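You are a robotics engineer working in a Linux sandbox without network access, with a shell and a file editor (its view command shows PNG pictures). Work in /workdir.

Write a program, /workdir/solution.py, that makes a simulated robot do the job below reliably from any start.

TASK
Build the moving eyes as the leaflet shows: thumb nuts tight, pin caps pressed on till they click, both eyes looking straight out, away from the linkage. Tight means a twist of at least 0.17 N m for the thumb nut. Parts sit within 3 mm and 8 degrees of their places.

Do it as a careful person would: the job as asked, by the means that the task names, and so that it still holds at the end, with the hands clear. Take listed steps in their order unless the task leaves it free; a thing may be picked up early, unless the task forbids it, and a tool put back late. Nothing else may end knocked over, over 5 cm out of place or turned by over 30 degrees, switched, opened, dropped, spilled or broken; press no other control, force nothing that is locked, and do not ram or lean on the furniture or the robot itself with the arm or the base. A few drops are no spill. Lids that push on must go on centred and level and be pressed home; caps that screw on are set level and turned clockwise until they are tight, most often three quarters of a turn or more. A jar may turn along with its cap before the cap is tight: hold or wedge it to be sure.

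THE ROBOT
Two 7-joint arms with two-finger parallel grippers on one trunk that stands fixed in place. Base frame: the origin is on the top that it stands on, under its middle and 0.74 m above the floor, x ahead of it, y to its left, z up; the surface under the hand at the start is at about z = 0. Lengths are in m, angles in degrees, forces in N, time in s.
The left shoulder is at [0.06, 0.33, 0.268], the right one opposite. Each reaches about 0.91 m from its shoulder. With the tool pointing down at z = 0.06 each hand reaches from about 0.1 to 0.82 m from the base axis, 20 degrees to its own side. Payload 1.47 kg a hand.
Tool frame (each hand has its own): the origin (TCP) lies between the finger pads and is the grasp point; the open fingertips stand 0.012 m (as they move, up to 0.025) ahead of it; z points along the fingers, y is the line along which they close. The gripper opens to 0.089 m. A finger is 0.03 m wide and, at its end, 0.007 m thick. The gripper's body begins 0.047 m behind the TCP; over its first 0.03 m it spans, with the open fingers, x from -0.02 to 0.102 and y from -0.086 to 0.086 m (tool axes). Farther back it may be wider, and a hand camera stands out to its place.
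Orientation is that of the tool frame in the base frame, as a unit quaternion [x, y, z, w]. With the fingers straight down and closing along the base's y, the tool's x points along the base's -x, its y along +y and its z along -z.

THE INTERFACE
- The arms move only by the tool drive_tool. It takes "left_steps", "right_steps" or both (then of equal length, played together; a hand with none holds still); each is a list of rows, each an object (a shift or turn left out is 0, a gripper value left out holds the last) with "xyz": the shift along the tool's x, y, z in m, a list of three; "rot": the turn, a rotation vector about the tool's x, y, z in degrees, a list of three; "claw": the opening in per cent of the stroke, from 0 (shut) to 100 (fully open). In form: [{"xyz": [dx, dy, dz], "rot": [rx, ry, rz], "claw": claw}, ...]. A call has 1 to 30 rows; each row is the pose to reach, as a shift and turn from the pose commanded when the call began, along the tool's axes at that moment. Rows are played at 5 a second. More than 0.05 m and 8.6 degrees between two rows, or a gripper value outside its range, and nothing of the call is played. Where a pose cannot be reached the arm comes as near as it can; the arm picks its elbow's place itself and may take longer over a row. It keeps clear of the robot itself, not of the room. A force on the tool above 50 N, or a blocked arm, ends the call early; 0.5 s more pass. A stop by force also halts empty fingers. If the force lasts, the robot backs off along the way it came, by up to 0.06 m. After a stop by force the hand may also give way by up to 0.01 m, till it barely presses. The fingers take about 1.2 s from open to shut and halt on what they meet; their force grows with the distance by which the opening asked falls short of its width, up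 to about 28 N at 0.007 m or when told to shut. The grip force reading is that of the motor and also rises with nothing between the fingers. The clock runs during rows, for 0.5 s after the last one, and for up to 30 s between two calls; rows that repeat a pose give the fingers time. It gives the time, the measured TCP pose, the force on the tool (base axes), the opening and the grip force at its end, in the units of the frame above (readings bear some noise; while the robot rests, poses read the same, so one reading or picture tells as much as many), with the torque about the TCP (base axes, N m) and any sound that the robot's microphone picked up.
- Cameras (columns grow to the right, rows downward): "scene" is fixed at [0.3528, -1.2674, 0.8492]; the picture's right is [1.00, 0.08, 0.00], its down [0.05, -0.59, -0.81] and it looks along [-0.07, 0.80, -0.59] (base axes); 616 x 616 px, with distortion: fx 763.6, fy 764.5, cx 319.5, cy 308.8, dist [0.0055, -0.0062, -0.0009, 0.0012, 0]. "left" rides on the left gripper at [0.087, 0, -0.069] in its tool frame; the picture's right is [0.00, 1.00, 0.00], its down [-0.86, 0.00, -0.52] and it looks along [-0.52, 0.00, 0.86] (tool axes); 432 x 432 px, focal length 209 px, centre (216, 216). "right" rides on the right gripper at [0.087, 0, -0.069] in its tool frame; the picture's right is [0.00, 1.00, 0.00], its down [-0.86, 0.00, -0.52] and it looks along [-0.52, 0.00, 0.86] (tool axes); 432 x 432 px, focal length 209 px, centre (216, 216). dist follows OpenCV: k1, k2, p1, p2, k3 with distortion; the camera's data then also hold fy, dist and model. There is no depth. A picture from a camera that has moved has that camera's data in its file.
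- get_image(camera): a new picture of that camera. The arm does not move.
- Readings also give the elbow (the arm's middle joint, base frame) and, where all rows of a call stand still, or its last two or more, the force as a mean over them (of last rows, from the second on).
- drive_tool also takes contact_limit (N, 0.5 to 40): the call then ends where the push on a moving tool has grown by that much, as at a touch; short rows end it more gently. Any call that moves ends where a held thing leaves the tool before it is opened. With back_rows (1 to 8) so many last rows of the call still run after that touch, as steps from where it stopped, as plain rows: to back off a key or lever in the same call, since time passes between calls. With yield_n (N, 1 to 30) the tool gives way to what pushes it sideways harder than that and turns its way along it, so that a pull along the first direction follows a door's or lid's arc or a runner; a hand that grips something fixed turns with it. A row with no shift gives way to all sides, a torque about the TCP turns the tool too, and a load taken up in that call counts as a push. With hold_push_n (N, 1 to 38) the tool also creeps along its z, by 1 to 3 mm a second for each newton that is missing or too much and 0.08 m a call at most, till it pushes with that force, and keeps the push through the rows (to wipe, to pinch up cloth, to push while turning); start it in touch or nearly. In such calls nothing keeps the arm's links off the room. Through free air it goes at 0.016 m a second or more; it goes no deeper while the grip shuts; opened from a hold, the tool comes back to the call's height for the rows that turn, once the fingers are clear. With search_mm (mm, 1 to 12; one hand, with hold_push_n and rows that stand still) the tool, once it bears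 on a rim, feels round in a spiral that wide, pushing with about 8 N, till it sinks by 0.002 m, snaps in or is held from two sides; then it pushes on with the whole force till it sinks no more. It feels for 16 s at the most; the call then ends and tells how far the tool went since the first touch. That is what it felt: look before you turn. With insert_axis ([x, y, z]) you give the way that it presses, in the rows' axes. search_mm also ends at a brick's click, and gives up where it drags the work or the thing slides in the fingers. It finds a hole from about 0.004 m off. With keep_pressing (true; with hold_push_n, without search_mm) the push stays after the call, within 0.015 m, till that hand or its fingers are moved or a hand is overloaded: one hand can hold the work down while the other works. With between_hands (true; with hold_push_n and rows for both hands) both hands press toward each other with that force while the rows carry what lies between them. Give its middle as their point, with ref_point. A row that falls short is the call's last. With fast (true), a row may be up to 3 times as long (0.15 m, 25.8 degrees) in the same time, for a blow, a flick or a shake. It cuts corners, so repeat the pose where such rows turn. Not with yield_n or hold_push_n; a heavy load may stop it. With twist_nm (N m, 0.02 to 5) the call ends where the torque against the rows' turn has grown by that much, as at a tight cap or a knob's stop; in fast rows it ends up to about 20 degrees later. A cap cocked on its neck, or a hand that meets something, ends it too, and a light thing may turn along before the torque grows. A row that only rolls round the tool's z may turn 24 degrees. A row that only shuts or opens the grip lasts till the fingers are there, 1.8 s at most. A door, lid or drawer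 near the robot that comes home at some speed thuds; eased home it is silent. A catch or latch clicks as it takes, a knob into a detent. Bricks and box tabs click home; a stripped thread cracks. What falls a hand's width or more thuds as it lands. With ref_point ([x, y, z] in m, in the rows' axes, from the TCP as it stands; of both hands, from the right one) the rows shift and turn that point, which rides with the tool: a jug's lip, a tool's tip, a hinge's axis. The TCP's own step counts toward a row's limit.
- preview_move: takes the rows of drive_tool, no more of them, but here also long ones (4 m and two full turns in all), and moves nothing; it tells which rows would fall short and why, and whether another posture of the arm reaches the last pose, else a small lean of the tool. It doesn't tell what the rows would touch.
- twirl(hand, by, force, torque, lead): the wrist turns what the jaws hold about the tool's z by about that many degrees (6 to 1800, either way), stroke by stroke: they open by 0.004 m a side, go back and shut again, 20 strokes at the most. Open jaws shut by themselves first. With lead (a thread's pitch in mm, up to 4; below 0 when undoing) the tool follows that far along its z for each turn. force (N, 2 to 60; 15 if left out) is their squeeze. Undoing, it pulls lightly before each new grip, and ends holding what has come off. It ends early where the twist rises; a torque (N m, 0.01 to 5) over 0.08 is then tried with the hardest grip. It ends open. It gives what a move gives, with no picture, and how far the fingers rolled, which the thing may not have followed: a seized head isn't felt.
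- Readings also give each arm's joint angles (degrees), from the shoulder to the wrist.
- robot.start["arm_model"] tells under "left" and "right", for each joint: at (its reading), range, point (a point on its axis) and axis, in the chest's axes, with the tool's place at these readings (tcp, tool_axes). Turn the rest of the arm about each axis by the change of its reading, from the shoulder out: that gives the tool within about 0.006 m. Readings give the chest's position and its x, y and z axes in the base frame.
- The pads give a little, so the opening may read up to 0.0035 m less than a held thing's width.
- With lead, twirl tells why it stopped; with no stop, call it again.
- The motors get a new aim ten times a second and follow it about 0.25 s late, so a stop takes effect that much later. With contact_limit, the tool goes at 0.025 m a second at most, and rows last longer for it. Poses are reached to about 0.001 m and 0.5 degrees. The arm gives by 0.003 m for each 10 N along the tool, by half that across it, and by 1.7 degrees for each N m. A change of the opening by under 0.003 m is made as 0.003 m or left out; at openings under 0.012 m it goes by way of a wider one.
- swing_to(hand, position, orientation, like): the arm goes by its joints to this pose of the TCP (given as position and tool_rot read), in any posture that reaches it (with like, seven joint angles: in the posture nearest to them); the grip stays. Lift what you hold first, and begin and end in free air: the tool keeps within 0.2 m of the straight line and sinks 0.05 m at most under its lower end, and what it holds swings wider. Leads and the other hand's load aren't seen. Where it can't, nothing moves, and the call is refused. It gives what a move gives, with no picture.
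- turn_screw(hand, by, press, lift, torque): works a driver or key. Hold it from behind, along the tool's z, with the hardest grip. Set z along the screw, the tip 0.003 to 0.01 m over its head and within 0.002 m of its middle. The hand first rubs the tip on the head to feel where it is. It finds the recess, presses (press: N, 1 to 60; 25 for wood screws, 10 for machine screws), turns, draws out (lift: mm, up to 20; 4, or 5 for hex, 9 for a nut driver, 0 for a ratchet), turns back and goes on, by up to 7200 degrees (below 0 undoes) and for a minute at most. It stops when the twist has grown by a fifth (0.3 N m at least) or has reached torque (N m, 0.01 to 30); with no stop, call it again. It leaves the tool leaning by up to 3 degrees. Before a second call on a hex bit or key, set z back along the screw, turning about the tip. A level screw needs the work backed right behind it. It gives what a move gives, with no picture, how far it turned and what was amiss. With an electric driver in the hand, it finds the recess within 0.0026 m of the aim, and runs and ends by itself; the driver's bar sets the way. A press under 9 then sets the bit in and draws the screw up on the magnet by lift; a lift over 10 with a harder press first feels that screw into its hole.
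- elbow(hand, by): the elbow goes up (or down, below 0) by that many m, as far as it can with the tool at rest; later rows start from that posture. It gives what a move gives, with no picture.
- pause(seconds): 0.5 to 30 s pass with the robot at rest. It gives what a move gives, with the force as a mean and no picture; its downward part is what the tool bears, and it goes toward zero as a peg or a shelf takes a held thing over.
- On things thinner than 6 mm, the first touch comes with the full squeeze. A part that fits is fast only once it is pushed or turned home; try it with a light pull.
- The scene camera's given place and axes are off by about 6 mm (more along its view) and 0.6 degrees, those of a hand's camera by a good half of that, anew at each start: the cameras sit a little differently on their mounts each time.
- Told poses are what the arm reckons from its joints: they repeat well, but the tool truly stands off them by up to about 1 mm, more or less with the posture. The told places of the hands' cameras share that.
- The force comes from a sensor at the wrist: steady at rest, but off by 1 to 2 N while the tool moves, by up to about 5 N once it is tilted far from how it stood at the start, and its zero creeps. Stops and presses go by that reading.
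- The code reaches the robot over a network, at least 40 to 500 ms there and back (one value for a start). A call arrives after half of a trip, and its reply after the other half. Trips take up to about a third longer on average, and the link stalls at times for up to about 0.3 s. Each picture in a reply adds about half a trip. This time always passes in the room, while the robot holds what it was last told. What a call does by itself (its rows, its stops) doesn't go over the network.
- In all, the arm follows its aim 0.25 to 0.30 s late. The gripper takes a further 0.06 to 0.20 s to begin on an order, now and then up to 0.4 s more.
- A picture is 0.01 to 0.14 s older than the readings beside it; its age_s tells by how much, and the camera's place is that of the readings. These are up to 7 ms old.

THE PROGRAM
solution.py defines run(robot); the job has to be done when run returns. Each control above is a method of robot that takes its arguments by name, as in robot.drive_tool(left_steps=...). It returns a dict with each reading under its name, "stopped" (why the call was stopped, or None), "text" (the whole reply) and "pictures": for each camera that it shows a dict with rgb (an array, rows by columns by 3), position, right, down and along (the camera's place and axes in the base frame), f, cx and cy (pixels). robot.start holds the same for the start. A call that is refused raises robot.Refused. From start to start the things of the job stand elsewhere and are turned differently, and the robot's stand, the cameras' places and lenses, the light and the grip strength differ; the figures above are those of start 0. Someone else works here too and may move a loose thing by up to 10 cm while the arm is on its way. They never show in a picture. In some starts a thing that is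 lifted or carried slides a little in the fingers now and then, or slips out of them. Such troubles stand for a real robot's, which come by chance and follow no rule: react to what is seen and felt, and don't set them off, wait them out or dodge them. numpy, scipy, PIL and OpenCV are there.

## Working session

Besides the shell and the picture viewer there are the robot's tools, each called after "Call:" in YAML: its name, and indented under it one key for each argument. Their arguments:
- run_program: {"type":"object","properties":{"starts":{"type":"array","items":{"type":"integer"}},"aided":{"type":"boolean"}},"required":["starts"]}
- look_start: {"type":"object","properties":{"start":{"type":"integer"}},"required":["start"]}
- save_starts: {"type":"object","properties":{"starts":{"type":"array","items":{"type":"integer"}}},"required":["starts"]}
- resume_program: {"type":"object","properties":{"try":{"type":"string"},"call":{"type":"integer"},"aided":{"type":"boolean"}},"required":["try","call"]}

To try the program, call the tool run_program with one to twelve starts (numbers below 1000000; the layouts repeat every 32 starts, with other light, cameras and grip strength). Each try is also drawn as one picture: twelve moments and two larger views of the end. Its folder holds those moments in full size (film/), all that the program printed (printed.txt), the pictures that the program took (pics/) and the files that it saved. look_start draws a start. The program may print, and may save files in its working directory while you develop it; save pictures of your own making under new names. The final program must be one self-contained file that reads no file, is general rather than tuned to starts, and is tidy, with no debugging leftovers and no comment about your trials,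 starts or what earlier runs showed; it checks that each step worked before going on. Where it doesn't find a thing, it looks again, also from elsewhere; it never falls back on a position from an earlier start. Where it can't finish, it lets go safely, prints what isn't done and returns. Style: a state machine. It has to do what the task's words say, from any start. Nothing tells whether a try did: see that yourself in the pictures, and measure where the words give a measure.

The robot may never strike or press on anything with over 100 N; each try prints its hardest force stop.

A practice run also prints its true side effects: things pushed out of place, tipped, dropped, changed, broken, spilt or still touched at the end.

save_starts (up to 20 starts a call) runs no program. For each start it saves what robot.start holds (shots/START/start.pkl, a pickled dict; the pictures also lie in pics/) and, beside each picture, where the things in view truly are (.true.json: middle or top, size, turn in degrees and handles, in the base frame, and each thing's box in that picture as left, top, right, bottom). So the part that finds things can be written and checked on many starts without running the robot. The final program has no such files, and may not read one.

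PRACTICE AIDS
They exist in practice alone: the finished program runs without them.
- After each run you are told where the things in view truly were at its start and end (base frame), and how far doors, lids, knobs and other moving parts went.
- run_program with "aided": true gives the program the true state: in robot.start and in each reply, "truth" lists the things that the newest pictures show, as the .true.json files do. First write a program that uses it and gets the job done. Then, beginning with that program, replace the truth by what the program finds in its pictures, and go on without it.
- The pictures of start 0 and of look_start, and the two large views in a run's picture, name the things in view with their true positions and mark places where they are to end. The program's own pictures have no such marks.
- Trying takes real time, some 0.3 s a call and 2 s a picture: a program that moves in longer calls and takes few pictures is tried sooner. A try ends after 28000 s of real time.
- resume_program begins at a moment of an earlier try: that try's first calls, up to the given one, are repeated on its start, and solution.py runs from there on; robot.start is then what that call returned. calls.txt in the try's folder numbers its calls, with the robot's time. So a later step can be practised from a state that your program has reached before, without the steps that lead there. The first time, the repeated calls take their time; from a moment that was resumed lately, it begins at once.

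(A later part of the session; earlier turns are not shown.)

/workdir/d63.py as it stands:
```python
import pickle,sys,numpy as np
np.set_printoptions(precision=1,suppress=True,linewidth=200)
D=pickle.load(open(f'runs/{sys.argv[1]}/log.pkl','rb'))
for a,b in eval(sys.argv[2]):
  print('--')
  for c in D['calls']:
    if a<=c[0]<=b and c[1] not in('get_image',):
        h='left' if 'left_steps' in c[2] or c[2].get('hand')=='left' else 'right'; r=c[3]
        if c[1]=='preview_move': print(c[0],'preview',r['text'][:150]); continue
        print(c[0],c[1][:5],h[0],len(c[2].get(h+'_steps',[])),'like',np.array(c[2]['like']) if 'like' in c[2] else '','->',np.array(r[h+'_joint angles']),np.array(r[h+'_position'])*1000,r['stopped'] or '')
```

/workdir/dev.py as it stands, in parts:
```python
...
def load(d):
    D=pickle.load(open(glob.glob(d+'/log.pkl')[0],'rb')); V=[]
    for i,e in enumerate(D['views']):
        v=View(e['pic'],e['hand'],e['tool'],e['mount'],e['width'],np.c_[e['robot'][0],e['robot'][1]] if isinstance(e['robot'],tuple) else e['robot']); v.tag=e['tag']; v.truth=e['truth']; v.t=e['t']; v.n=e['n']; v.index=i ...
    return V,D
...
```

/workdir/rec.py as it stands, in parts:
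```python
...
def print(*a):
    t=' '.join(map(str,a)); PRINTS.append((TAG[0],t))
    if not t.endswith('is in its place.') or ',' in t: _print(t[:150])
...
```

Call:
resume_program:
  try: "runs/048_start224"
  call: 942
  aided: true

```text
start 224: the program ran to its end; ended at 1871 s after 42 calls; force stops 0; side effects: none; picture: runs/049_start224/film.png
truly, at the start (base frame, m): eye drive plate middle [0.381, -0.175, 0.024], turned -135.0 degrees; white spacer middle [0.488, -0.27, 0.009], turned -58.0 degrees; blue eye lever middle [0.179, -0.185, 0.013], turned -145.0 degrees; white spacer middle [0.05, -0.059, 0.009], turned -84.0 degrees; blue eye lever middle [0.245, 0.13, 0.013], turned -125.0 degrees; eyeball middle [0.244, 0.042, 0.017], turned -54.0 degrees; gear motor middle [0.477, -0.338, 0.017], turned -33.0 degrees; motor strap middle [0.286, -0.379, 0.004], turned -114.0 degrees; orange crank wheel middle [0.557, -0.298, 0.014], turned -108.0 degrees; green link middle [0.573, -0.221, 0.004], turned -27.0 degrees; thumb nut middle [0.405, -0.476, 0.007], turned 68.0 degrees; thumb nut middle [0.71, -0.111, 0.007], turned 164.0 degrees; pin cap middle [0.077, 0.057, 0.007], turned 15.0 degrees; pin cap middle [0.381, -0.388, 0.007], turned -23.0 degrees; pin cap middle [0.439, -0.375, 0.007], turned 64.0 degrees; leaflet middle [0.529, 0.062, 0.133], turned -44.0 degrees
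truly, at the end (base frame, m): eye drive plate middle [0.381, -0.175, 0.024], turned -134.0 degrees; white spacer middle [0.391, -0.084, 0.018], turned -36.0 degrees; blue eye lever middle [0.408, -0.099, 0.04], turned -42.0 degrees; eyeball middle [0.183, -0.055, 0.017], turned 155.0 degrees; white spacer middle [0.335, -0.141, 0.018], turned -36.0 degrees; blue eye lever middle [0.352, -0.157, 0.04], turned -42.0 degrees; eyeball middle [-0.037, 0.061, 0.018], turned -100.0 degrees; gear motor middle [0.365, -0.246, 0.025], turned -135.0 degrees; motor strap middle [0.349, -0.264, 0.035], turned -44.0 degrees; orange crank wheel middle [0.382, -0.229, 0.047], turned -139.0 degrees; red tie bar middle [0.396, -0.144, 0.049], turned 46.0 degrees; green link middle [0.385, -0.181, 0.049], turned -107.0 degrees; thumb nut middle [0.327, -0.243, 0.045], turned 101.0 degrees; thumb nut middle [0.37, -0.285, 0.045], turned -172.0 degrees; pin cap middle [0.373, -0.219, 0.06], turned 167.0 degrees; pin cap middle [0.424, -0.114, 0.052], turned 68.0 degrees
first eye, set_down: the left hand has no way to [0.23  0.037 0.03 ]
first eye, set_down: the left hand has no way to [ 0.222 -0.146  0.03 ]
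first eye, set_down: the left hand has no way to [0.322 0.034 0.03 ]
first eye, set_down: the left hand has no way to [ 0.15  -0.097  0.03 ]
first eye, set_down: the left hand has no way to [0.173 0.02  0.03 ]
first eye, set_down: the left hand has no way to [ 0.282 -0.026  0.03 ]
first eye, set_down: the left hand has no way to [ 0.218 -0.114  0.03 ]
first eye, set_down: the left hand has no way to [0.278 0.006 0.03 ]
first eye, set_down: the left hand has no way to [ 0.153 -0.12   0.03 ]
first eye, set_down: the left hand has no way to [0.304 0.048 0.03 ]
first eye, set_down: the left hand has no way to [0.17  0.043 0.03 ]
first eye, set_down: the left hand has no way to [0.253 0.04  0.03 ]
first eye, set_down: the left hand has no way to [ 0.204 -0.132  0.03 ]
first eye, set_down: the left hand has no way to [ 0.124 -0.112  0.03 ]
first eye, set_down: the left hand has no way to [ 0.264 -0.012  0.03 ]
first eye, set_down: the left hand has no way to [0.162 0.014 0.03 ]
first eye, set_down: the left hand has no way to [ 0.23  -0.117  0.03 ]
first eye, set_down: the left hand has no way to [0.333 0.04  0.03 ]
first eye, set_down: the left hand has no way to [ 0.296 -0.008  0.03 ]
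first eye, set_down: the left hand has no way to [0.238 0.066 0.03 ]
first eye, set_down: the left hand has no way to [0.307 0.06  0.03 ]
first eye, set_down: the left hand has no way to [0.176 0.032 0.03 ]
first eye, set_down: the left hand has no way to [0.242 0.034 0.03 ]
first eye, set_down: the left hand has no way to [ 0.27  -0.023  0.03 ]
Not done: first eye, second eye.
real 110s robot 1871s calls 42 pics 0
```

```bash
cd /workdir; python3 d63.py 049_start224 '[(1,16)]' | cut -c1-250; python3 - <<'E'
import pickle,numpy as np,re
D=pickle.load(open(f'runs/049_start224/log.pkl','rb'))
for c in D['calls'][9:15]:
    o=c[3]; print(c[0],c[1],c[4],[l for l in o['text'].split('\n') if not re.match(r'(t|left_\w+|right_\w+|chest \w+|\w+_joint angles):',l)],o.get('left_ft_force'))
print([(e['tag'],e['n'],e['out'][:20]) for e in D['events'][:6]])
E
sed -n 1,116p src/b_arm.py
```

```text
--
1 drive l 1 like  -> [  85.2  -21.7    0.9  148.5    0.1   53.3 -123.9] [ 83.7  -6.1 169.9] 
2 swing l 0 like [  88.5    4.5  -20.5  129.5  -33.2   82.8 -107.1] -> [  80.2    4.3  -12.2  129.3  -33.6   83.2 -106.6] [300.9  86.1 163.8] 
3 swing l 0 like [121.3 -23.9 -21.1 168.4 -22.6  68.9 -73.6] -> [123.7 -23.8 -23.4 168.2 -23.4  69.2 -72.6] [ 82.2 195.4  71.5] 
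4 swing l 0 like [108.6 -26.1  12.7 169.8 -19.6  65.2 -76.5] -> [107.1 -26.4  14.3 169.8 -18.8  65.1 -77.1] [ 62.6 169.3  84. ] 
5 swing l 0 like [130.4 -18.8  -1.3 165.9 -32.3  51.5 -48.7] -> [127.  -18.5   2.3 165.7 -30.9  51.  -49.5] [-19.4 111.5  70.3] 
6 swing l 0 like [138.4 -21.6   0.  164.7 -40.6  49.4 -51.7] -> [135.  -21.5   4.  164.7 -39.2  48.8 -52.6] [-72.5  93.3  95.2] 
7 preview every row is in reach
8 drive l 3 like  -> [134.7 -22.1   3.6 165.1 -39.2  48.3 -52.8] [-71.5  92.3  95.4] 
9 drive l 3 like  -> [129.6 -14.9   3.  165.6 -47.6  41.4 -48.1] [-58.5  80.9  64.6] 
10 drive l 15 like  -> [124.1  -5.5   1.7 164.3 -60.8  34.6 -39.6] [-44.1  67.8  30.1] 
11 drive l 1 like  -> [124.1  -5.5   1.7 164.3 -60.7  34.7 -39.6] [-44.2  67.9  30.2] 
12 drive l 21 like  -> [126.7 -16.    2.5 165.9 -48.7  40.6 -50.7] [-47.3  71.3  68.7] 
13 drive l 3 like  -> [127.5 -19.    2.5 165.9 -45.8  42.9 -53.7] [-47.5  71.2  81.3] 
14 drive l 3 like  -> [127.4 -19.    2.5 165.9 -45.8  42.9 -53.7] [-47.5  71.2  81.2] 
15 drive l 3 like  -> [127.4 -19.    2.5 165.9 -45.8  42.9 -53.7] [-47.5  71.2  81.2] 
16 drive l 3 like  -> [127.4 -19.    2.5 165.9 -45.8  42.9 -53.7] [-47.5  71.2  81.1] 
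10 drive_tool 15:rescue ["left joints allow a turn about the tool's z of: [40.0, 0.0]"] [-0.6, 0.3, 0.4]
11 drive_tool 15:rescue ['left_mean force: [-0.58, 0.23, 0.7]', 'right_mean force: [-0.56, -0.07, 0.03]', "left joints allow a turn about the tool's z of: [40.0, -10.0]"] [-0.6, 0.2, 0.6]
12 drive_tool 15:rescue ["left joints allow a turn about the tool's z of: [130.0, -140.0]"] [-0.6, 0.3, 0.0]
13 drive_tool 15:recover ['left_mean force: [-0.7, 0.11, 0.1]', 'right_mean force: [-0.56, -0.1, 0.04]', "left joints allow a turn about the tool's z of: [130.0, -140.0]"] [-0.7, 0.1, -0.2]
14 drive_tool 15:recover ['left_mean force: [-0.69, 0.08, -0.2]', 'right_mean force: [-0.56, -0.14, 0.06]', "left joints allow a turn about the tool's z of: [130.0, -140.0]"] [-0.6, 0.0, -0.3]
15 drive_tool 15:recover ['left_mean force: [-0.69, 0.08, -0.21]', 'right_mean force: [-0.55, -0.09, 0.1]', "left joints allow a turn about the tool's z of: [130.0, -140.0]"] [-0.8, 0.1, -0.1]
[('15:rescue', 12, 'State.SET_DOWN'), ('15:set_down', 12, "NoWay('the left hand"), ('15:recover', 13, 'State.SET_DOWN'), ('15:set_down', 13, "NoWay('the left hand"), ('15:recover', 14, 'State.SET_DOWN'), ('15:set_down', 14, "NoWay('the left hand")]


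# ---------------------------------------------------------------- arm kinematics

POLE = np.array([(-18, 0, 110, 22), (-34, 0, 150, 25), (-50, 0, 190, 28), (-64, 0, 240, 30), (-74, 0, 290, 30), (-80, 0, 340, 30),
                 *((-80 - 0.12 * rise, 0, 340 + rise, 28) for rise in range(50, 451, 50)), (-115, 0, 860, 70)]) * MM

# Spheres (x, y, z, radius in mm) round the base and each link of the right arm as it stands stretched upright,
# and round the hand in the tool's frame. The left arm is its mirror image.
LINKS = (((0, 0, 0, 62), (0, 0, 70, 52), (0, 0, 135, 52)),
         ((0, 0, 200, 52), (0, -5, 268, 57)),
         ((0, 70, 268, 58), (0, 74, 325, 54), (0, 70, 380, 58), (0, 0, 380, 57)),
         ((0, 0, 450, 50), (14, 3, 510, 53), (52, 18, 561, 58)),
         ((52, -60, 561, 56), (14, -64, 603, 52), (-25, -60, 645, 56), (-25, 0, 645, 53), (-25, 0, 705, 49)),
         ((-25, 0, 762, 51), (-25, -42, 835, 46), (-25, -44, 903, 54)),
         ((-25, 12, 903, 53), (-101, 0, 903, 52)))
HAND = ((0, 0, -190, 47), (0, 0, -130, 55), (0, 42, -58, 40), (0, -42, -58, 40), (0, 0, -20, 33), (0, 0, 8, 25),
        (94, 0, -84, 27), (-45, 0, -100, 28))
TURNED_WRISTS = (155, -155)     # angles of the fifth joint at which the hand gets closer to its own base
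LINK_OF_SPHERE = np.repeat(np.arange(8), [len(spheres) for spheres in (*LINKS, HAND)])


def gap_between(first, second):
    """The least gap between two sets of spheres, each given as rows of (x, y, z, radius)."""
    return float((cdist(first[:, :3], second[:, :3]) - first[:, 3:] - second[:, 3]).min())


class Kinematics:
    """One arm's joint chain, from the model that the robot tells."""

    def __init__(self, model, chest):
        self.reading = np.array(model["at"], float)
        self.limits = np.array(model["range"], float)
        self.points = carry(chest, model["point"])
        self.axes = np.array([unit(a) for a in model["axis"]]) @ chest[:3, :3].T
        axes = Rotation.from_matrix(np.array(model["tool_axes"]).T).as_matrix()
        self.tool = chest @ pose(model["tcp"], axes)
        self.shoulder = self.points[0]
        self.sense = float(np.sign(self.axes[0][2]))
        self.twists = np.zeros((7, 4, 4))
        self.twists[:, :3, :3] = np.cross(np.eye(3), self.axes[:, None])
        self.twists[:, :3, 3] = np.cross(self.points, self.axes)
        spheres = np.vstack([*LINKS, HAND]) * MM * [1, self.sense, 1, 1]
        frames = [*np.linalg.inv(self.frames(np.zeros(7))[:7]) @ flat(*self.shoulder[:2]), self.tool]
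        self.centres = np.array([frames[link] @ [*sphere[:3], 1] for link, sphere in zip(LINK_OF_SPHERE, spheres)])
        self.radii = spheres[:, 3]

    def frames(self, joints):
        """How the base and each link stand displaced from the model's posture."""
        angles = np.radians(joints - self.reading)[:, None, None]
        turns = np.eye(4) + np.sin(angles) * self.twists + (1 - np.cos(angles)) * self.twists @ self.twists
        return np.array(list(itertools.accumulate(turns, np.matmul, initial=np.eye(4))))

    def chain(self, joints):
        """The tool's pose and each joint's point and axis at these angles."""
        frames = self.frames(joints)
        turns = frames[:7, :3, :3]
        points = (turns @ self.points[..., None])[..., 0] + frames[:7, :3, 3]
        return frames[7] @ self.tool, points, (turns @ self.axes[..., None])[..., 0]

    def polar(self, point):
        """Distance and bearing (degrees) of a point from the arm's base."""
        dx, dy = np.asarray(point)[:2] - self.shoulder[:2]
        return math.hypot(dx, dy), math.degrees(math.atan2(dy, dx))

    def bearing(self, T):
        """The angle of the first joint that faces the wrist at a tool pose."""
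        return self.polar(carry(T, (0, 0, -0.25)))[1] * self.sense

    def solve(self, target, wrist=0):
        """Joint angles for a tool pose, with the elbow upright or the wrist turned over by so much; None out of reach."""
        if np.linalg.norm(carry(target, (0, 0, -0.25)) - self.shoulder) > 0.73:
            return None
        joints = np.array([90, -15 * np.sign(wrist), -90, 135, wrist, -50, 0] if wrist else [0, 15, 0, 115, 0, 50, 0], float)
        joints[0] += self.bearing(target)
        T, _, axes = self.chain(joints)
        joints[6] = math.degrees(math.atan2(np.cross(T[:3, 0], target[:3, 0]) @ axes[6], T[:3, 0] @ target[:3, 0]))
        joints = self.track(joints, target, free=(0, 1, 2 if wrist else 4, 3, 5, 6), steps=25)
        if joints is not None:
            joints[6] = wrap(joints[6])
        return joints

    def upright(self, radius, height):
        """The posture with the fingers straight down, so far ahead of the base and so high."""
        return self.solve(flat(*self.shoulder[:2]) @ downward(radius, 0, height, 180))

    def track(self, joints, target, free=range(7), steps=8):
        """The joint angles that reach a pose by the least motion; None out of reach."""
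        joints, free = np.array(joints, float), list(free)
        for _ in range(steps):
            T, points, axes = self.chain(joints)
            turn = cv2.Rodrigues(target[:3, :3] @ T[:3, :3].T)[0][:, 0]
            error = np.r_[target[:3, 3] - T[:3, 3], 0.3 * turn]
            if np.abs(error).max() < MM:
                return joints
            J = np.hstack([np.cross(axes, T[:3, 3] - points), 0.3 * axes])[free].T
            step = np.degrees(J.T @ np.linalg.solve(J @ J.T + 1e-4 * np.eye(6), error))
            joints[free] += step * min(1.0, 25 / np.abs(step).max())
        return None

    def slack(self, joints):
        """Degrees left to a stretched elbow or to a limit of any joint but the last."""
        room = np.minimum(joints - self.limits[:, 0], self.limits[:, 1] - joints)
        return min(room[:6].min(), joints[3] - 24)

    def roll_left(self, joints):
        return self.limits[6, 1] - abs(joints[6])

    def spheres(self, joints):
        """The arm as spheres, from its base to the fingertips."""
        return np.c_[(self.frames(joints)[LINK_OF_SPHERE] @ self.centres[..., None])[:, :3, 0], self.radii]


def links(spheres, first=0, last=7):
    """Those of an arm's spheres that belong to a run of its links; the base is 0 and the hand 7."""
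    return spheres[(LINK_OF_SPHERE >= first) & (LINK_OF_SPHERE <= last)]
```

```bash
cd /workdir; ls; wc -l src/*.py k.py; ls runs | tail -20
```

```text
__pycache__
build.sh
d1.py
d10.py
d11.py
d12.py
d13.py
d14.py
d15.py
d16.py
d17.py
d18.py
d19.py
d2.py
d20.py
d21.py
d22.py
d23.py
d24.py
d25.py
d26.py
d27.py
d28.py
d29.py
d3.py
d30.py
d31.py
d32.py
d33.py
d34.py
d35.py
d36.py
d37.py
d38.py
d39.py
d4.py
d40.py
d41.py
d42.py
d43.py
d44.py
d45.py
d46.py
d47.py
d48.py
d49.py
d5.py
d50.py
d51.py
d52.py
d53.py
d54.py
d55.py
d56.py
d57.py
d58.py
d59.py
d6.py
d60.py
d61.py
d62.py
d63.py
d64.py
d65.py
d66.py
d67.py
d68.py
d69.py
d7.py
d70.py
d71.py
d72.py
d73.py
d74.py
d75.py
d76.py
d77.py
d78.py
d79.py
d8.py
d80.py
d81.py
d82.py
d83.py
d84.py
d9.py
dev.py
drop.py
e1.py
e10.py
e11.py
e12.py
e13.py
e2.py
e3.py
e4.py
e5.py
e6.py
e7.py
e8.py
e9.py
err.py
err_lib.py
ev.py
fake.py
ins.py
k.py
lib0.py
m1.py
m2.py
m3.py
m4.py
m5.py
mk.sh
mkexp.py
mkres.py
p_.py
pics
pm.py
quiet.txt
rec.py
rec_job.py
rec_plain.py
runs
shots
show.py
solution.py
src
start0
t.py
tile.py
tmp
truth.py
x1.py
xlib.py
   105 src/a_base.py
   116 src/b_arm.py
   162 src/c_shapes.py
   179 src/d_models.py
   241 src/e_vision.py
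    60 src/f_room.py
   140 src/g_rig.py
   193 src/h_motion.py
    86 src/i_find.py
   158 src/j_table.py
   195 src/k_bench.py
   265 src/ka_stray.py
   304 src/l_plan.py
   164 src/la_rescue.py
   745 src/m_job.py
  3113 k.py
  6226 total
046_start189
046_start190
046_start191
046_start201
046_start208
046_start222
047_start182
048_start224
048_start225
048_start226
048_start227
048_start228
048_start229
048_start230
048_start231
048_start232
048_start234
048_start235
048_start237
049_start224
```

```bash
cd /workdir; cat src/m_job.py
```

```text
# ---------------------------------------------------------------- the job

TIGHT = 0.25            # N m
LEAST_TIGHT = 0.19      # N m, for fingers too weak to hold more
MOST_SWING = 2.4        # degrees
THREAD_PITCH = 1.0      # mm
MOST_PRESS = 44.0       # N
TRIES_PER_STEP = 20
LOOKS_PER_SEARCH = 18
PROBES = ((0, 0, 0), (0.8, 0, 0), (-0.8, 0, 0), (0, 0.7, 0), (0, -0.7, 0), (0, 0, 1), (0, 0, -1), (1.6, 0, 0), (-1.6, 0, 0),
          (0.8, 0.7, 0), (-0.8, -0.7, 0), (0.8, -0.7, 0), (-0.8, 0.7, 0))      # mm along and across the fingers, degrees
SLIDES = (*itertools.product((0, -3, 3), (0, 3, 6)), (-6, 0), (6, 0))          # mm along the tool's x and z


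class GiveUp(Exception):
    """The job cannot be finished."""


State = enum.Enum("State", "ORIENT FIND_PLATE CALIBRATE REVIEW SURVEY CHOOSE SEARCH APPROACH GRASP SET_DOWN CARRY AIM INSERT "
                           "RUN_DOWN RELEASE PRESS VERIFY TIGHTEN RECOVER HUNT RESCUE DRAG RESUME INSPECT SQUARE RETIRE END")


class Job:
    """The state machine: each state is the method of its name and returns the next state."""

    def __init__(self, robot):
        self.rig = Rig(robot)
        self.mover = Mover(self.rig)
        self.bench = self.planner = self.scout = None
        self.first_views = []
        self.uncalibrated = list(HANDS)
        self.move = self.in_hand = self.missing = None
        self.slack_nuts = [step.name for step in STEPS if step.kind is NUT]
        self.tries = self.looks = self.insertions = self.presses = 0
        self.nut_gap = NUT.proud
        self.doubtful, self.doubts = False, collections.Counter()
        self.misgivings = {}        # for each kind that has gone missing, how often it may yet be taken to stand on its head

    def run(self):
        state = State.ORIENT
        while state is not State.END:
            try:
                state = getattr(self, state.name.lower())()
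            except (Trouble, ArithmeticError, ValueError) as trouble:
                print(f"{self.step.name if self.step else 'end'}, {state.name.lower()}: {trouble}")
                if isinstance(trouble, NoWay) and self.planner:
                    self.planner.failures.append((trouble.hand, trouble.goal))
                self.tries += 1
                state = State.RECOVER if self.tries <= TRIES_PER_STEP + 3 else State.RETIRE
            except GiveUp as reason:
                print(f"Giving up: {reason}.")
                state = State.RETIRE
        undone = [step.name for step in STEPS if self.bench is None or step.name not in self.bench.fitted]
        print("Not done: " + ", ".join(undone) + "." if undone else "The moving eyes are built.")

    # ------------------------------------------------------------ helpers

    @property
    def step(self):
        """The first step of the leaflet that is not done."""
        return next((step for step in STEPS if self.bench is None or step.name not in self.bench.fitted), None)

    @property
    def hand(self):
        return self.move.hand

    @property
    def tool(self):
        return self.rig.tool(self.hand)

    def held(self):
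        """The part in the hand as a list of (shape, pose)."""
        return [] if self.in_hand is None else [(self.move.part.kind.shape, self.tool @ self.in_hand)]

    def hold(self, in_hand):
        """Notes the pose of the part in the tool's frame, or None for an empty hand."""
        self.in_hand = in_hand
        points = [] if in_hand is None else carry(in_hand, self.move.part.kind.outline)
        self.mover.loads[self.hand] = np.reshape(points, (-1, 3))

    def travel(self, hand, goal, *onward):
        self.mover.room, self.mover.clutter, self.mover.work = self.bench.room, self.bench.clutter(), self.bench.assembly()
        self.mover.travel(hand, goal, *onward)

    def reach_for(self, move):
        """Brings the hand before a part, with the fingers open as far as it needs."""
        if self.rig.width(move.hand) > move.opening + 3 * MM:
            self.rig.grip(move.hand, move.opening)
        self.travel(move.hand, backed(move.pick, APPROACH), move.pick)
        if self.rig.width(move.hand) < move.opening - 1.5 * MM:
            self.rig.grip(move.hand, move.opening)

    def look_round(self, hand):
        """Takes a picture and learns from it what lies on the table."""
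        view = self.rig.look(hand)
        if self.bench.plate is not None and hand not in self.uncalibrated and visible_share(view, self.bench.plate, self.bench.room) > 0.6:
            self.bench.follow_plate([view], self.held())
        shown = self.bench.take_in(view, self.held())
        self.scout.note(view)
        if self.missing:
            self.missing.note(view)
        self.mover.room = self.bench.room
        return view, shown

    def look_from(self, hand, T):
        """Looks round from a pose with the fingers wide open; None if the hand does not get there."""
        try:
            self.travel(hand, T)
        except NoWay:
            return None
        if self.rig.width(hand) < 0.8 * STROKE:
            self.rig.grip(hand, STROKE)
        return self.look_round(hand)[0]

    def look_at(self, point, tiny=False):
        """Views of a point from up to three sides."""
        options, views = self.scout.close_ups(point, tiny), []

        def worth(option):
            hand, T, sight, worth = option
            fresh = min((np.linalg.norm(sight - unit(point - view.eye)) for view in views), default=0.0)
            return worth + min(fresh, 0.9) - 0.3 * apart(self.rig.tool(hand), T)[0]

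        for _ in range(9):
            if options and len(views) < 3:
                options.sort(key=worth)
                hand, T, *_ = options.pop()
                views += filter(None, [self.look_from(hand, T)])
        return views

    def explore(self, least=0.0):
        """Looks from the most telling station that a hand gets to; None if there is none."""
        while station := self.scout.next_station(least):
            if view := self.look_from(*station):
                return view
        return None

    def lower(self, goal, limit, pace=3 * MM, via=()):
        """Moves gently toward a pose until it is reached or the push has grown by the limit; tells whether it touched."""
        pace = max(pace, apart(self.tool, goal)[0] / 25)
        rows = self.rig.rows(self.hand, [*via, *between([self.tool, *via][-1], goal, pace), goal])
        if self.rig.drive(self.hand, rows, contact_limit=limit)["stopped"]:
            self.check_held()
            return True
        if apart(self.tool, goal)[0] > 4 * MM:
            raise NoWay(self.hand, goal)
        return False

    def close_in(self, goal):
        """Brings the open fingers gently round a part."""
        if self.lower(goal, 6) and apart(self.tool, goal)[0] > 2.5 * MM:
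            self.planner.failures.append((self.hand, goal))
            raise Trouble("the fingers met something on the way down")

    def rise(self, height):
        self.rig.line(self.hand, raised(self.tool, height))

    def back_off(self, distance):
        self.rig.line(self.hand, backed(self.tool, distance), 0.025, rest=0)

    def lift_clear(self):
        """Lifts the held part over the height of the assembly, or backs out where the way up is barred."""
        try:
            self.rise(max(0.0, self.bench.top() + 0.016 - (self.tool @ self.in_hand)[2, 3]))
        except NoWay:
            self.back_off(APPROACH)

    def holding(self):
        return self.in_hand is not None and self.rig.width(self.hand) > self.move.width - SQUEEZE + 3.5 * MM

    def check_held(self):
        if self.in_hand is not None and not self.holding():
            raise Trouble(f"the {self.move.part.kind.name} is no longer in the hand")

    def squeeze(self):
        """Shuts the fingers on the part; opens them again if what they meet has not its width."""
        self.rig.grip(self.hand, self.move.width - SQUEEZE)
        width = self.rig.width(self.hand)
        if abs(width - self.move.width + MM) > 3.4 * MM:
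            self.let_go(self.tool[:3, 3])
            raise Trouble(f"the fingers shut to {width / MM:.1f} mm")

    def let_go(self, point):
        """Opens the fingers. The part counts as missing near a point until it has been seen again."""
        self.hold(None)
        self.missing = Hunt(self.bench, self.move.part.kind, point)
        self.rig.grip(self.hand, max(self.move.width + RELEASE_OPENING, self.rig.width(self.hand) + 4 * MM))

    def seat(self):
        """The place of the part in the hand, in the base frame."""
        return self.bench.plate @ self.bench.seat(self.step) @ turned(z=self.move.seat_turn)

    def seated_tool(self, turn=0.0):
        """The tool's pose with the held part in its place."""
        seat = self.seat()
        return flat(*seat[:3, 3], yaw_of(seat) + turn) @ inverse(self.in_hand)

    # ------------------------------------------------------------ getting to know the bench

    def orient(self):
        """Finds the plane of the leaflets, and with it the wall, from small steps of both cameras."""
        points = np.zeros((0, 3))
        for roll in (0, 70, 70, 70):
            for hand in HANDS:
                start = self.rig.tool(hand)
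                if roll:
                    start = start @ turned(z=-roll * np.sign(self.rig.robot.start[hand + "_joint angles"][6]))
                    start = pose(self.first_views[3 * HANDS.index(hand)].tool[:3, 3], start[:3, :3])
                    self.rig.line(hand, start)
                back = unit((self.rig.arms[hand].shoulder - start[:3, 3]) * [1, 1, 0])
                views = [self.rig.look(hand)]
                for k in (1, 2):
                    self.rig.line(hand, pose(k * (0.022 * back + 0.015 * UP)) @ start)
                    views.append(self.rig.look(hand))
                points = np.vstack([points, corner_points(views)])
                self.first_views += views
            floor, count = leaning_plane(points, np.arange(-200, 20, 0.5), 5 * MM)
            if count >= 25:
                break
        else:
            raise GiveUp("the leaflet is not to be seen")
        self.first_views = self.first_views[2::3]
        self.lay_out(floor, None)
        return State.FIND_PLATE

    def lay_out(self, floor, plate):
        """Starts the picture of the bench afresh from the first views."""
        tints = {hand: table_tint([view for view in self.first_views if view.hand == hand], floor) for hand in HANDS}
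        self.bench = Bench(floor, tints, [np.zeros(3)] + [arm.shoulder for arm in self.rig.arms.values()])
        self.bench.plate, self.mover.room = plate, self.bench.room
        self.planner, self.scout = Planner(self.mover, self.bench), Scout(self.mover, self.bench)

    def find_plate(self):
        """Looks for the plate, in the first pictures and then from elsewhere."""
        views = self.first_views if self.bench.plate is None else []
        looks = itertools.chain(views, (self.explore() for _ in range(LOOKS_PER_SEARCH)))
        found = (find_plate(view, self.bench.room, self.bench.fitted.values()) for view in looks if view)
        self.bench.plate = next((T for T in found if T is not None), None)
        if self.bench.plate is None:
            raise GiveUp("the plate is not to be seen")
        for view in views:
            self.bench.take_in(view)
        return State.CALIBRATE if self.uncalibrated else State.CHOOSE

    def calibrate(self):
        """Learns how a hand's camera sits on its mount by looking at the plate from several sides."""
        hand, centre = self.uncalibrated[0], self.bench.plate[:3, 3]
        arm, views = self.rig.arms[hand], []
        radius, bearing = arm.polar(centre)
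        middle = flat(*arm.shoulder[:2], 0, bearing) @ flat(np.clip(radius, 0.3, 0.62))
        rolls = np.array([45, 135, 225, 315])[::1 if self.rig.joints(hand)[6] > 0 else -1]
        for roll, (ahead, aside, height) in zip(rolls, ((-0.03, 0.07, 0.23), (0.03, 0, 0.14), (-0.03, -0.07, 0.21), (0.03, 0, 0.13))):
            for shift, turn, lift in itertools.product((0, 0.06, 0.12), (0, 25, -25), (0, 0.06)):
                T = middle @ flat(yaw=roll + turn) @ downward(ahead + shift, aside, height + lift)
                if self.planner.comfort(hand, T, STROKE, self.bench.clutter(), 0.03) > 0.3:
                    with contextlib.suppress(NoWay):
                        self.travel(hand, T)
                        views.append(self.look_round(hand)[0])
                        break
        views = [view for view in views if visible_share(view, self.bench.plate, self.bench.room) > 0.5]
        if len(views) >= 2:
            mount, plate, support = calibrate(views, self.bench.plate, self.bench.room)
            if support < 0.7 - 0.05 * self.tries:
                self.tries += 1
                if self.tries > 5:
                    raise GiveUp("the plate does not look as it should")
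                return State.FIND_PLATE
            self.rig.mounts[hand], self.bench.plate = mount, plate
            self.first_views += views
        self.uncalibrated.remove(hand)
        return State.CALIBRATE if self.uncalibrated else State.REVIEW

    def review(self):
        """Goes through the pictures taken so far once more, now that the cameras' mounts are known."""
        for view in self.first_views:
            view.mount = self.rig.mounts[view.hand]
        self.lay_out(foot_line(self.first_views, self.bench.tints, self.bench.floor), self.bench.plate)
        for view in self.first_views:
            self.bench.take_in(view)
            self.scout.note(view)
        return State.SURVEY

    def survey(self):
        """Looks over the table until little of it is unseen."""
        return State.SURVEY if self.explore(least=5.0) else State.CHOOSE

    # ------------------------------------------------------------ fetching a part

    def choose(self):
        """Picks a part, a hand and a grasp for the next step."""
        if self.tries > TRIES_PER_STEP:
            raise GiveUp("too many tries have failed")
        if self.missing:
            return State.HUNT
        if self.doubtful:
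            return State.INSPECT
        if self.step is None:
            return State.RETIRE
        if self.slack_nuts and all(name in self.bench.fitted for name in self.slack_nuts):
            return State.TIGHTEN
        self.move = self.planner.choose(self.step)
        return State.APPROACH if self.move else State.SEARCH

    def search(self):
        """Looks again for a part that is missing or seems out of reach: where one was seen, all over, and lastly for a fallen one."""
        self.looks += 1
        kind, centre = self.step.kind, self.bench.plate[:3, 3]
        seen = [part for part in self.bench.loose if part.kind is kind]
        if self.looks == 1:
            seen += [part for part in self.bench.sightings if part.kind is kind and part.merit > 0.55]
        for part in seen:
            if self.looks <= 4 or (part.merit > 0.55 and self.looks % 2):
< truncated lines 315-452 >
...* 5, hold_push_n=8 if kind is NUT else 12, search_mm=3, insert_axis=(-self.tool[2, :3]).tolist())
            elif self.tool[2, 3] - goal[2, 3] > 2 * MM:
                self.lower(raised(goal, -10 * MM), 10, MM)
            if self.tool[2, 3] - goal[2, 3] < (0.4 if kind is NUT else 2.2) * MM:
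                self.nut_gap = NUT.proud
                return State.RUN_DOWN if kind is NUT else State.RELEASE
        self.insertions += 1
        self.rise(self.seated_tool()[2, 3] + (kind.entry + 12) * MM - self.tool[2, 3])
        if self.insertions >= 3:
            raise Trouble(f"the {kind.name} does not go down")
        return State.CARRY

    def stroke_length(self):
        return self.planner.stroke(self.hand, self.tool, self.rig.joints(self.hand))[1]

    def stroke(self, degrees, torque=TIGHT, force=15):
        """Turns the nut between the fingers by one stroke and rolls the open hand back; tells whether it is tight."""
        start = self.tool
        stopped = self.rig.call("twirl", hand=self.hand, by=degrees, lead=THREAD_PITCH, torque=torque, force=force)["stopped"] or ""
        if stopped and "torque asked" not in stopped:
            raise Trouble(f"the nut does not turn as it should: {stopped}")
        back = wrap(yaw_of(self.tool) - yaw_of(start) + 90) - 90
        count = max(1, math.ceil(abs(back) / 22))
        self.rig.drive(self.hand, [{"rot": [0, 0, back * k / count]} for k in range(1, count + 1)])
        return bool(stopped)

    def run_down(self):
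        """Turns the nut down until it nearly touches the strap, which would tip under a single tight nut.

        The gap is reckoned from the turns, as long as the pictures roughly agree.
        """
        self.hold(None)
        self.missing = Hunt(self.bench, NUT, self.tool[:3, 3])
        length = self.stroke_length()
        for _ in range(40):
            degrees = min(length, 360 * (self.nut_gap - 0.4) / THREAD_PITCH)
            if self.nut_gap < 0.7 or self.stroke(degrees):
                return State.RELEASE
            self.nut_gap -= THREAD_PITCH * degrees / 360
            view = self.rig.look(self.hand)
            self.bench.follow_plate([view])
            T, support = fit([view], NUT.shape, raised(self.seat(), self.nut_gap * MM), spread(0.5, 0.5, 3, 0.3, 0.3, 0.01))
            if support < 0.3:
                raise Trouble("the nut is not on its stud")
            seen = (T[2, 3] - self.seat()[2, 3]) / MM
            self.nut_gap = np.clip(self.nut_gap, seen - 2.2, seen + 1.2)
        raise Trouble("the nut does not go down its stud")

    def release(self):
        """Opens the fingers and lifts them off the part."""
        kind = self.step.kind
        self.let_go(self.tool[:3, 3])
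        self.rise(0.016 if kind is CAP else 0.05)
        return State.PRESS if kind is CAP else State.VERIFY

    def press(self):
        """Presses the cap with the shut fingertips, keeping them over the pin, until it clicks."""
        if self.rig.clicks:
            self.rise(0.04)
            return State.VERIFY
        if self.presses or self.move.lean:
            self.go_over(self.step)
        goal = fingertips_on(raised(self.seat(), CAP.height)[:3, 3], yaw_of(self.tool) + 180, self.move.lean)
        self.rig.line(self.hand, raised(goal, 0.012))
        self.rig.grip(self.hand, 0.0)
        idle = self.rig.force(self.hand)
        self.lower(raised(goal, -2 * MM), 4)
        anchor, pushed = self.tool[:3, 3], np.zeros(3)
        while not self.rig.clicks and (self.rig.force(self.hand) - idle)[2] < MOST_PRESS - 5 and pushed[2] > -0.026:
            step = (anchor - self.tool[:3, 3]) * [1, 1, 0] - 1.5 * MM * UP
            pushed += step
            if self.rig.drive(self.hand, [{"xyz": (step @ self.tool[:3, :3]).tolist()}])["stopped"]:
                break
        depth = self.tool[2, 3] - goal[2, 3]
        self.rig.drive(self.hand, [{"xyz": (k * -pushed / 3 @ self.tool[:3, :3]).tolist()} for k in (1, 2, 3)])
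        self.rise(0.04)
        self.presses += 1
        if self.rig.clicks or (self.presses > 2 and abs(depth) < 1.5 * MM):
            return State.VERIFY
        self.planner.failures.append((self.hand, self.move.pick))
        if abs(depth) > 4 * MM or self.presses > 2:
            raise Trouble("the cap did not click")
        return State.PRESS

    def verify(self):
        """Looks whether the part sits in its place."""
        step, view = self.step, self.rig.look(self.hand)
        if not self.bench.follow_plate([view]):
            raise Trouble("the plate is not where it was")
        T = self.bench.seen_in_place(step, [view], 0.3 if step.kind is CAP else 0.48)
        if T is None:
            raise Trouble(f"the {step.kind.name} is not seen in its place")
        return self.accept(T)

    def accept(self, T):
        """Enters the part of the step as fitted, at the pose at which it was seen."""
        step, T = self.step, inverse(self.bench.plate) @ T
        self.bench.fitted[step.name] = Part(step.kind, flat(*T[:2, 3], step.z * MM, yaw_of(T)))
        self.missing, self.tries, self.looks = None, 0, 0
        self.doubtful |= self.step is None
        self.planner.failures.clear()
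        print(f"The {step.name} is in its place.")
        return State.CHOOSE

    def go_over(self, step):
        """Brings an open hand over a nut or cap that is on its pin; returns the tool's pose for gripping it in its place."""
        part = Part(step.kind, self.bench.plate @ self.bench.seat(step))
        moves = []
        for leans in LEANS[:2]:
            for move in itertools.starmap(Move, itertools.product([0.0], [part], HANDS, [0], range(0, 360, 30), leans)):
                way = np.dot(apart(self.rig.tool(move.hand), move.pick), (0.3, 0.001))
                moves.append(dataclasses.replace(move, score=self.planner.at_seat(move, part.pose) * (1 - way)))
            self.move = max(moves, key=lambda move: move.score)
            if self.move.score > 0.02:
                break
        self.travel(self.hand, raised(self.move.pick, 0.035), *self.planner.work(self.hand, self.move.pick, step.kind))
        self.rig.grip(self.hand, self.move.opening)
        if not self.bench.follow_plate([self.rig.look(self.hand)]):
            raise Trouble("the plate is not to be seen")
        goal = self.bench.plate @ self.bench.seat(step) @ self.move.grasp
        if apart(goal, self.move.pick)[0] > 0.01:
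            raise Trouble("the plate is not where it was")
        return goal

    def tighten(self):
        """Takes hold of a nut that has been run down and turns it until it is tight."""
        name = self.slack_nuts[-1]
        goal = self.go_over(STEP_NAMED[name])
        self.rig.line(self.hand, raised(goal, 0.02))
        self.close_in(raised(goal, 0.5 * MM))
        length = self.stroke_length()
        torques = np.interp(range(0, 1800, length), (600, 1500), (TIGHT, LEAST_TIGHT))
        if not any(self.stroke(length, float(torque), 60) for torque in torques):
            raise Trouble(f"the {name} does not get tight")
        self.rise(0.035)
        self.slack_nuts.remove(name)
        print(f"The {name} is tight.")
        return State.CHOOSE

    # ------------------------------------------------------------ troubles and the end

    def recover(self):
        """Gets the hand clear after a trouble and takes stock."""
        if self.bench is None:
            raise GiveUp("the arms do not move")
        if self.uncalibrated:
            return State.FIND_PLATE if self.bench.plate is None else State.CALIBRATE
        if self.move is None:
            return State.CHOOSE
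        self.doubtful |= bool(self.bench.fitted) and (self.in_hand is not None or self.missing is not None)
        if self.holding():
            with contextlib.suppress(NoWay):
                self.lift_clear()
            spots = [*self.planner.free_spots([self.hand], self.tool[:3, 3]), self.move.part.pose[:3, 3]]
            moves = [self.planner.set_down(dataclasses.replace(self.move, score=1.0), spot, yaw)
                     for spot in spots for yaw in range(0, 360, 45)]
            self.move = max(moves, key=lambda move: move.score)
            if self.move.score <= 0:
                raise GiveUp("there is no free spot on the table")
            return State.SET_DOWN
        if self.in_hand is not None:
            self.let_go(self.tool[:3, 3])
            self.scout.doubt(self.tool[:3, 3], 0.15)
        if self.tool[2, 3] < 0.11:
            with contextlib.suppress(NoWay):
                self.back_off(min(0.13 - self.tool[2, 3], APPROACH))
        self.look_round(self.hand)
        return State.CHOOSE

    def hunt(self):
        """Examines one place after another for a missing part, and looks farther afield when none is left."""
        hunt, seat = self.missing, self.bench.plate @ self.bench.seat(self.step)
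        self.misgivings.setdefault(hunt.kind, 3)
        point = hunt.next_place()
        if point is not None and len(views := self.look_at(point, hunt.kind is CAP)) > 1:
            hunt.examine(views, point)
            if np.linalg.norm(seat[:2, 3] - point[:2]) < 0.06:
                T = self.bench.seen_in_place(self.step, views, 0.52, hunt.kind.proud)
                hunt.found = hunt.found if T is None else Part(hunt.kind, T, 1.0)
        if not hunt.sure():
            if hunt.hopeless() or (point is None and not self.explore()):
                self.missing = None
            return State.CHOOSE
        part, seat = hunt.found, self.bench.plate @ self.bench.seat(self.step)
        self.bench.clear(part)
        if tilt_of(part.pose) < 10 and abs(part.pose[2, 3]) < 4 * MM:
            self.bench.note(Part(part.kind, flat(*part.pose[:2, 3], 0, yaw_of(part.pose)), part.merit, 0.25))
            self.missing = None
            return State.CHOOSE
        if apart(part.pose, seat)[0] > (part.kind.proud + 2) * MM or max(tilt_of(part.pose), abs(part.kind.askew(part.pose, seat))) > 6:
            return State.RESCUE
        return State.RESUME if part.kind.proud else self.accept(part.pose)

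    def rescue(self):
        """Takes a part that has fallen over or onto the plate, to stand it up on the table."""
        part = self.missing.found
        if self.tries < TRIES_PER_STEP / 2 and overhung(part, self.bench.assembly()) and plan_drag(self.planner, part):
            return State.DRAG
        move = plan_rescue(self.planner, part)
        if move is None:
            return State.DRAG
        self.move, self.missing = move, Hunt(self.bench, part.kind, part.pose[:3, 3])
        self.reach_for(move)
        self.rig.line(self.hand, backed(move.pick, 0.04))
        self.close_in(move.pick)
        self.squeeze()
        self.hold(inverse(self.tool) @ part.pose)
        if self.lower(raised(backed(self.tool, 0.01), 0.03), 12, 2 * MM):
            self.let_go(part.pose[:3, 3])
            self.planner.failures.append((self.hand, move.pick))
            raise Trouble(f"the fallen {part.kind.name} is caught")
        return State.SET_DOWN

    def drag(self):
        """Draws a fallen part out of a nook in which the fingers have no room beside it."""
        part = self.missing.found
        self.missing, self.doubtful = Hunt(self.bench, part.kind, part.pose[:3, 3]), bool(self.bench.fitted)
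        self.tries += 2
        drag = plan_drag(self.planner, part)
        if drag is None:
            raise Trouble(f"the fallen {part.kind.name} is out of reach")
        self.move = drag
        self.travel(self.hand, raised(drag.first, APPROACH), drag.first, drag.last)
        self.rig.grip(self.hand, 0.0)
        self.rig.line(self.hand, raised(drag.first, 0.015))
        self.planner.failures.append((self.hand, drag.first))
        if self.lower(raised(drag.first, -8 * MM), 3, MM):
            pressing = raised(self.tool, -2 * MM)
            self.lower(raised(drag.last, pressing[2, 3] - drag.last[2, 3]), 20, via=[pressing])
        self.rise(APPROACH)
        return State.CHOOSE

    def resume(self):
        """Goes back to a nut or cap that is on its pin but may not be home."""
        height = self.missing.found.pose[2, 3] - self.step.z * MM
        self.missing = Hunt(self.bench, self.step.kind, self.missing.found.pose[:3, 3])
        if self.step.kind is CAP:
            self.presses, self.rig.clicks = max(self.presses, 1), 0
            return State.PRESS
        goal = self.go_over(self.step)
        self.nut_gap = np.clip(self.nut_gap, height / MM - 1.5, height / MM + 1.2)
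        self.rig.line(self.hand, raised(goal, 0.02))
        self.close_in(raised(goal, max(height, 0.5 * MM)))
        return State.RUN_DOWN

    def inspect(self):
        """Looks the assembly over from several sides; a part that is not in its place counts as missing."""
        centre = self.bench.plate[:3, 3]
        views = self.look_at(centre + UP * 0.03)
        if not views or not self.bench.follow_plate(views):
            self.scout.doubt(centre, 0.2)
            self.tries += 3
            return State.FIND_PLATE
        swing = self.bench.follow_linkage(views) if "tie bar" in self.bench.fitted else 0.0
        for step in self.bench.uncovered():
            if self.doubts[step] < 2 and self.bench.seen_in_place(step, views, 0.4) is None:
                print(f"The {step.name} is no longer seen in its place.")
                self.doubts[step] += 1
                self.missing = Hunt(self.bench, step.kind, (self.bench.plate @ self.bench.fitted.pop(step.name).pose)[:3, 3])
                return State.CHOOSE
        self.doubtful = False
        return State.SQUARE if self.step is None and abs(swing) > MOST_SWING and self.tries < 8 else State.CHOOSE

    def square(self):
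        """Takes the tie bar by its cap and shifts it until the eyes look straight out."""
        step, self.doubtful = STEP_NAMED["tie bar's cap"], True
        self.tries += 4
        goal = raised(self.go_over(step), 1.5 * MM)
        self.rig.line(self.hand, raised(goal, 0.015))
        self.close_in(goal)
        self.bench.swing(0.0)
        self.rig.grip(self.hand, self.move.width - SQUEEZE / 2)
        with contextlib.suppress(Trouble):
            self.lower(raised(self.bench.plate @ self.bench.seat(step) @ self.move.grasp, 1.5 * MM), 8, MM)
        self.rig.grip(self.hand, self.move.opening)
        self.rise(0.04)
        return State.CHOOSE

    def retire(self):
        """Lets go of what is still held, on whatever lies under it, and lifts the hands clear of the work."""
        if self.in_hand is not None:
            with contextlib.suppress(Trouble):
                self.lower(raised(self.tool, -self.tool[2, 3]), 4)
            with contextlib.suppress(Trouble):
                self.let_go(self.tool[:3, 3])
                self.back_off(APPROACH)
        for hand in HANDS if self.bench else ():
            with contextlib.suppress(Trouble):
                self.mover.park(hand)
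        return State.END


def run(robot):
    Job(robot).run()
```

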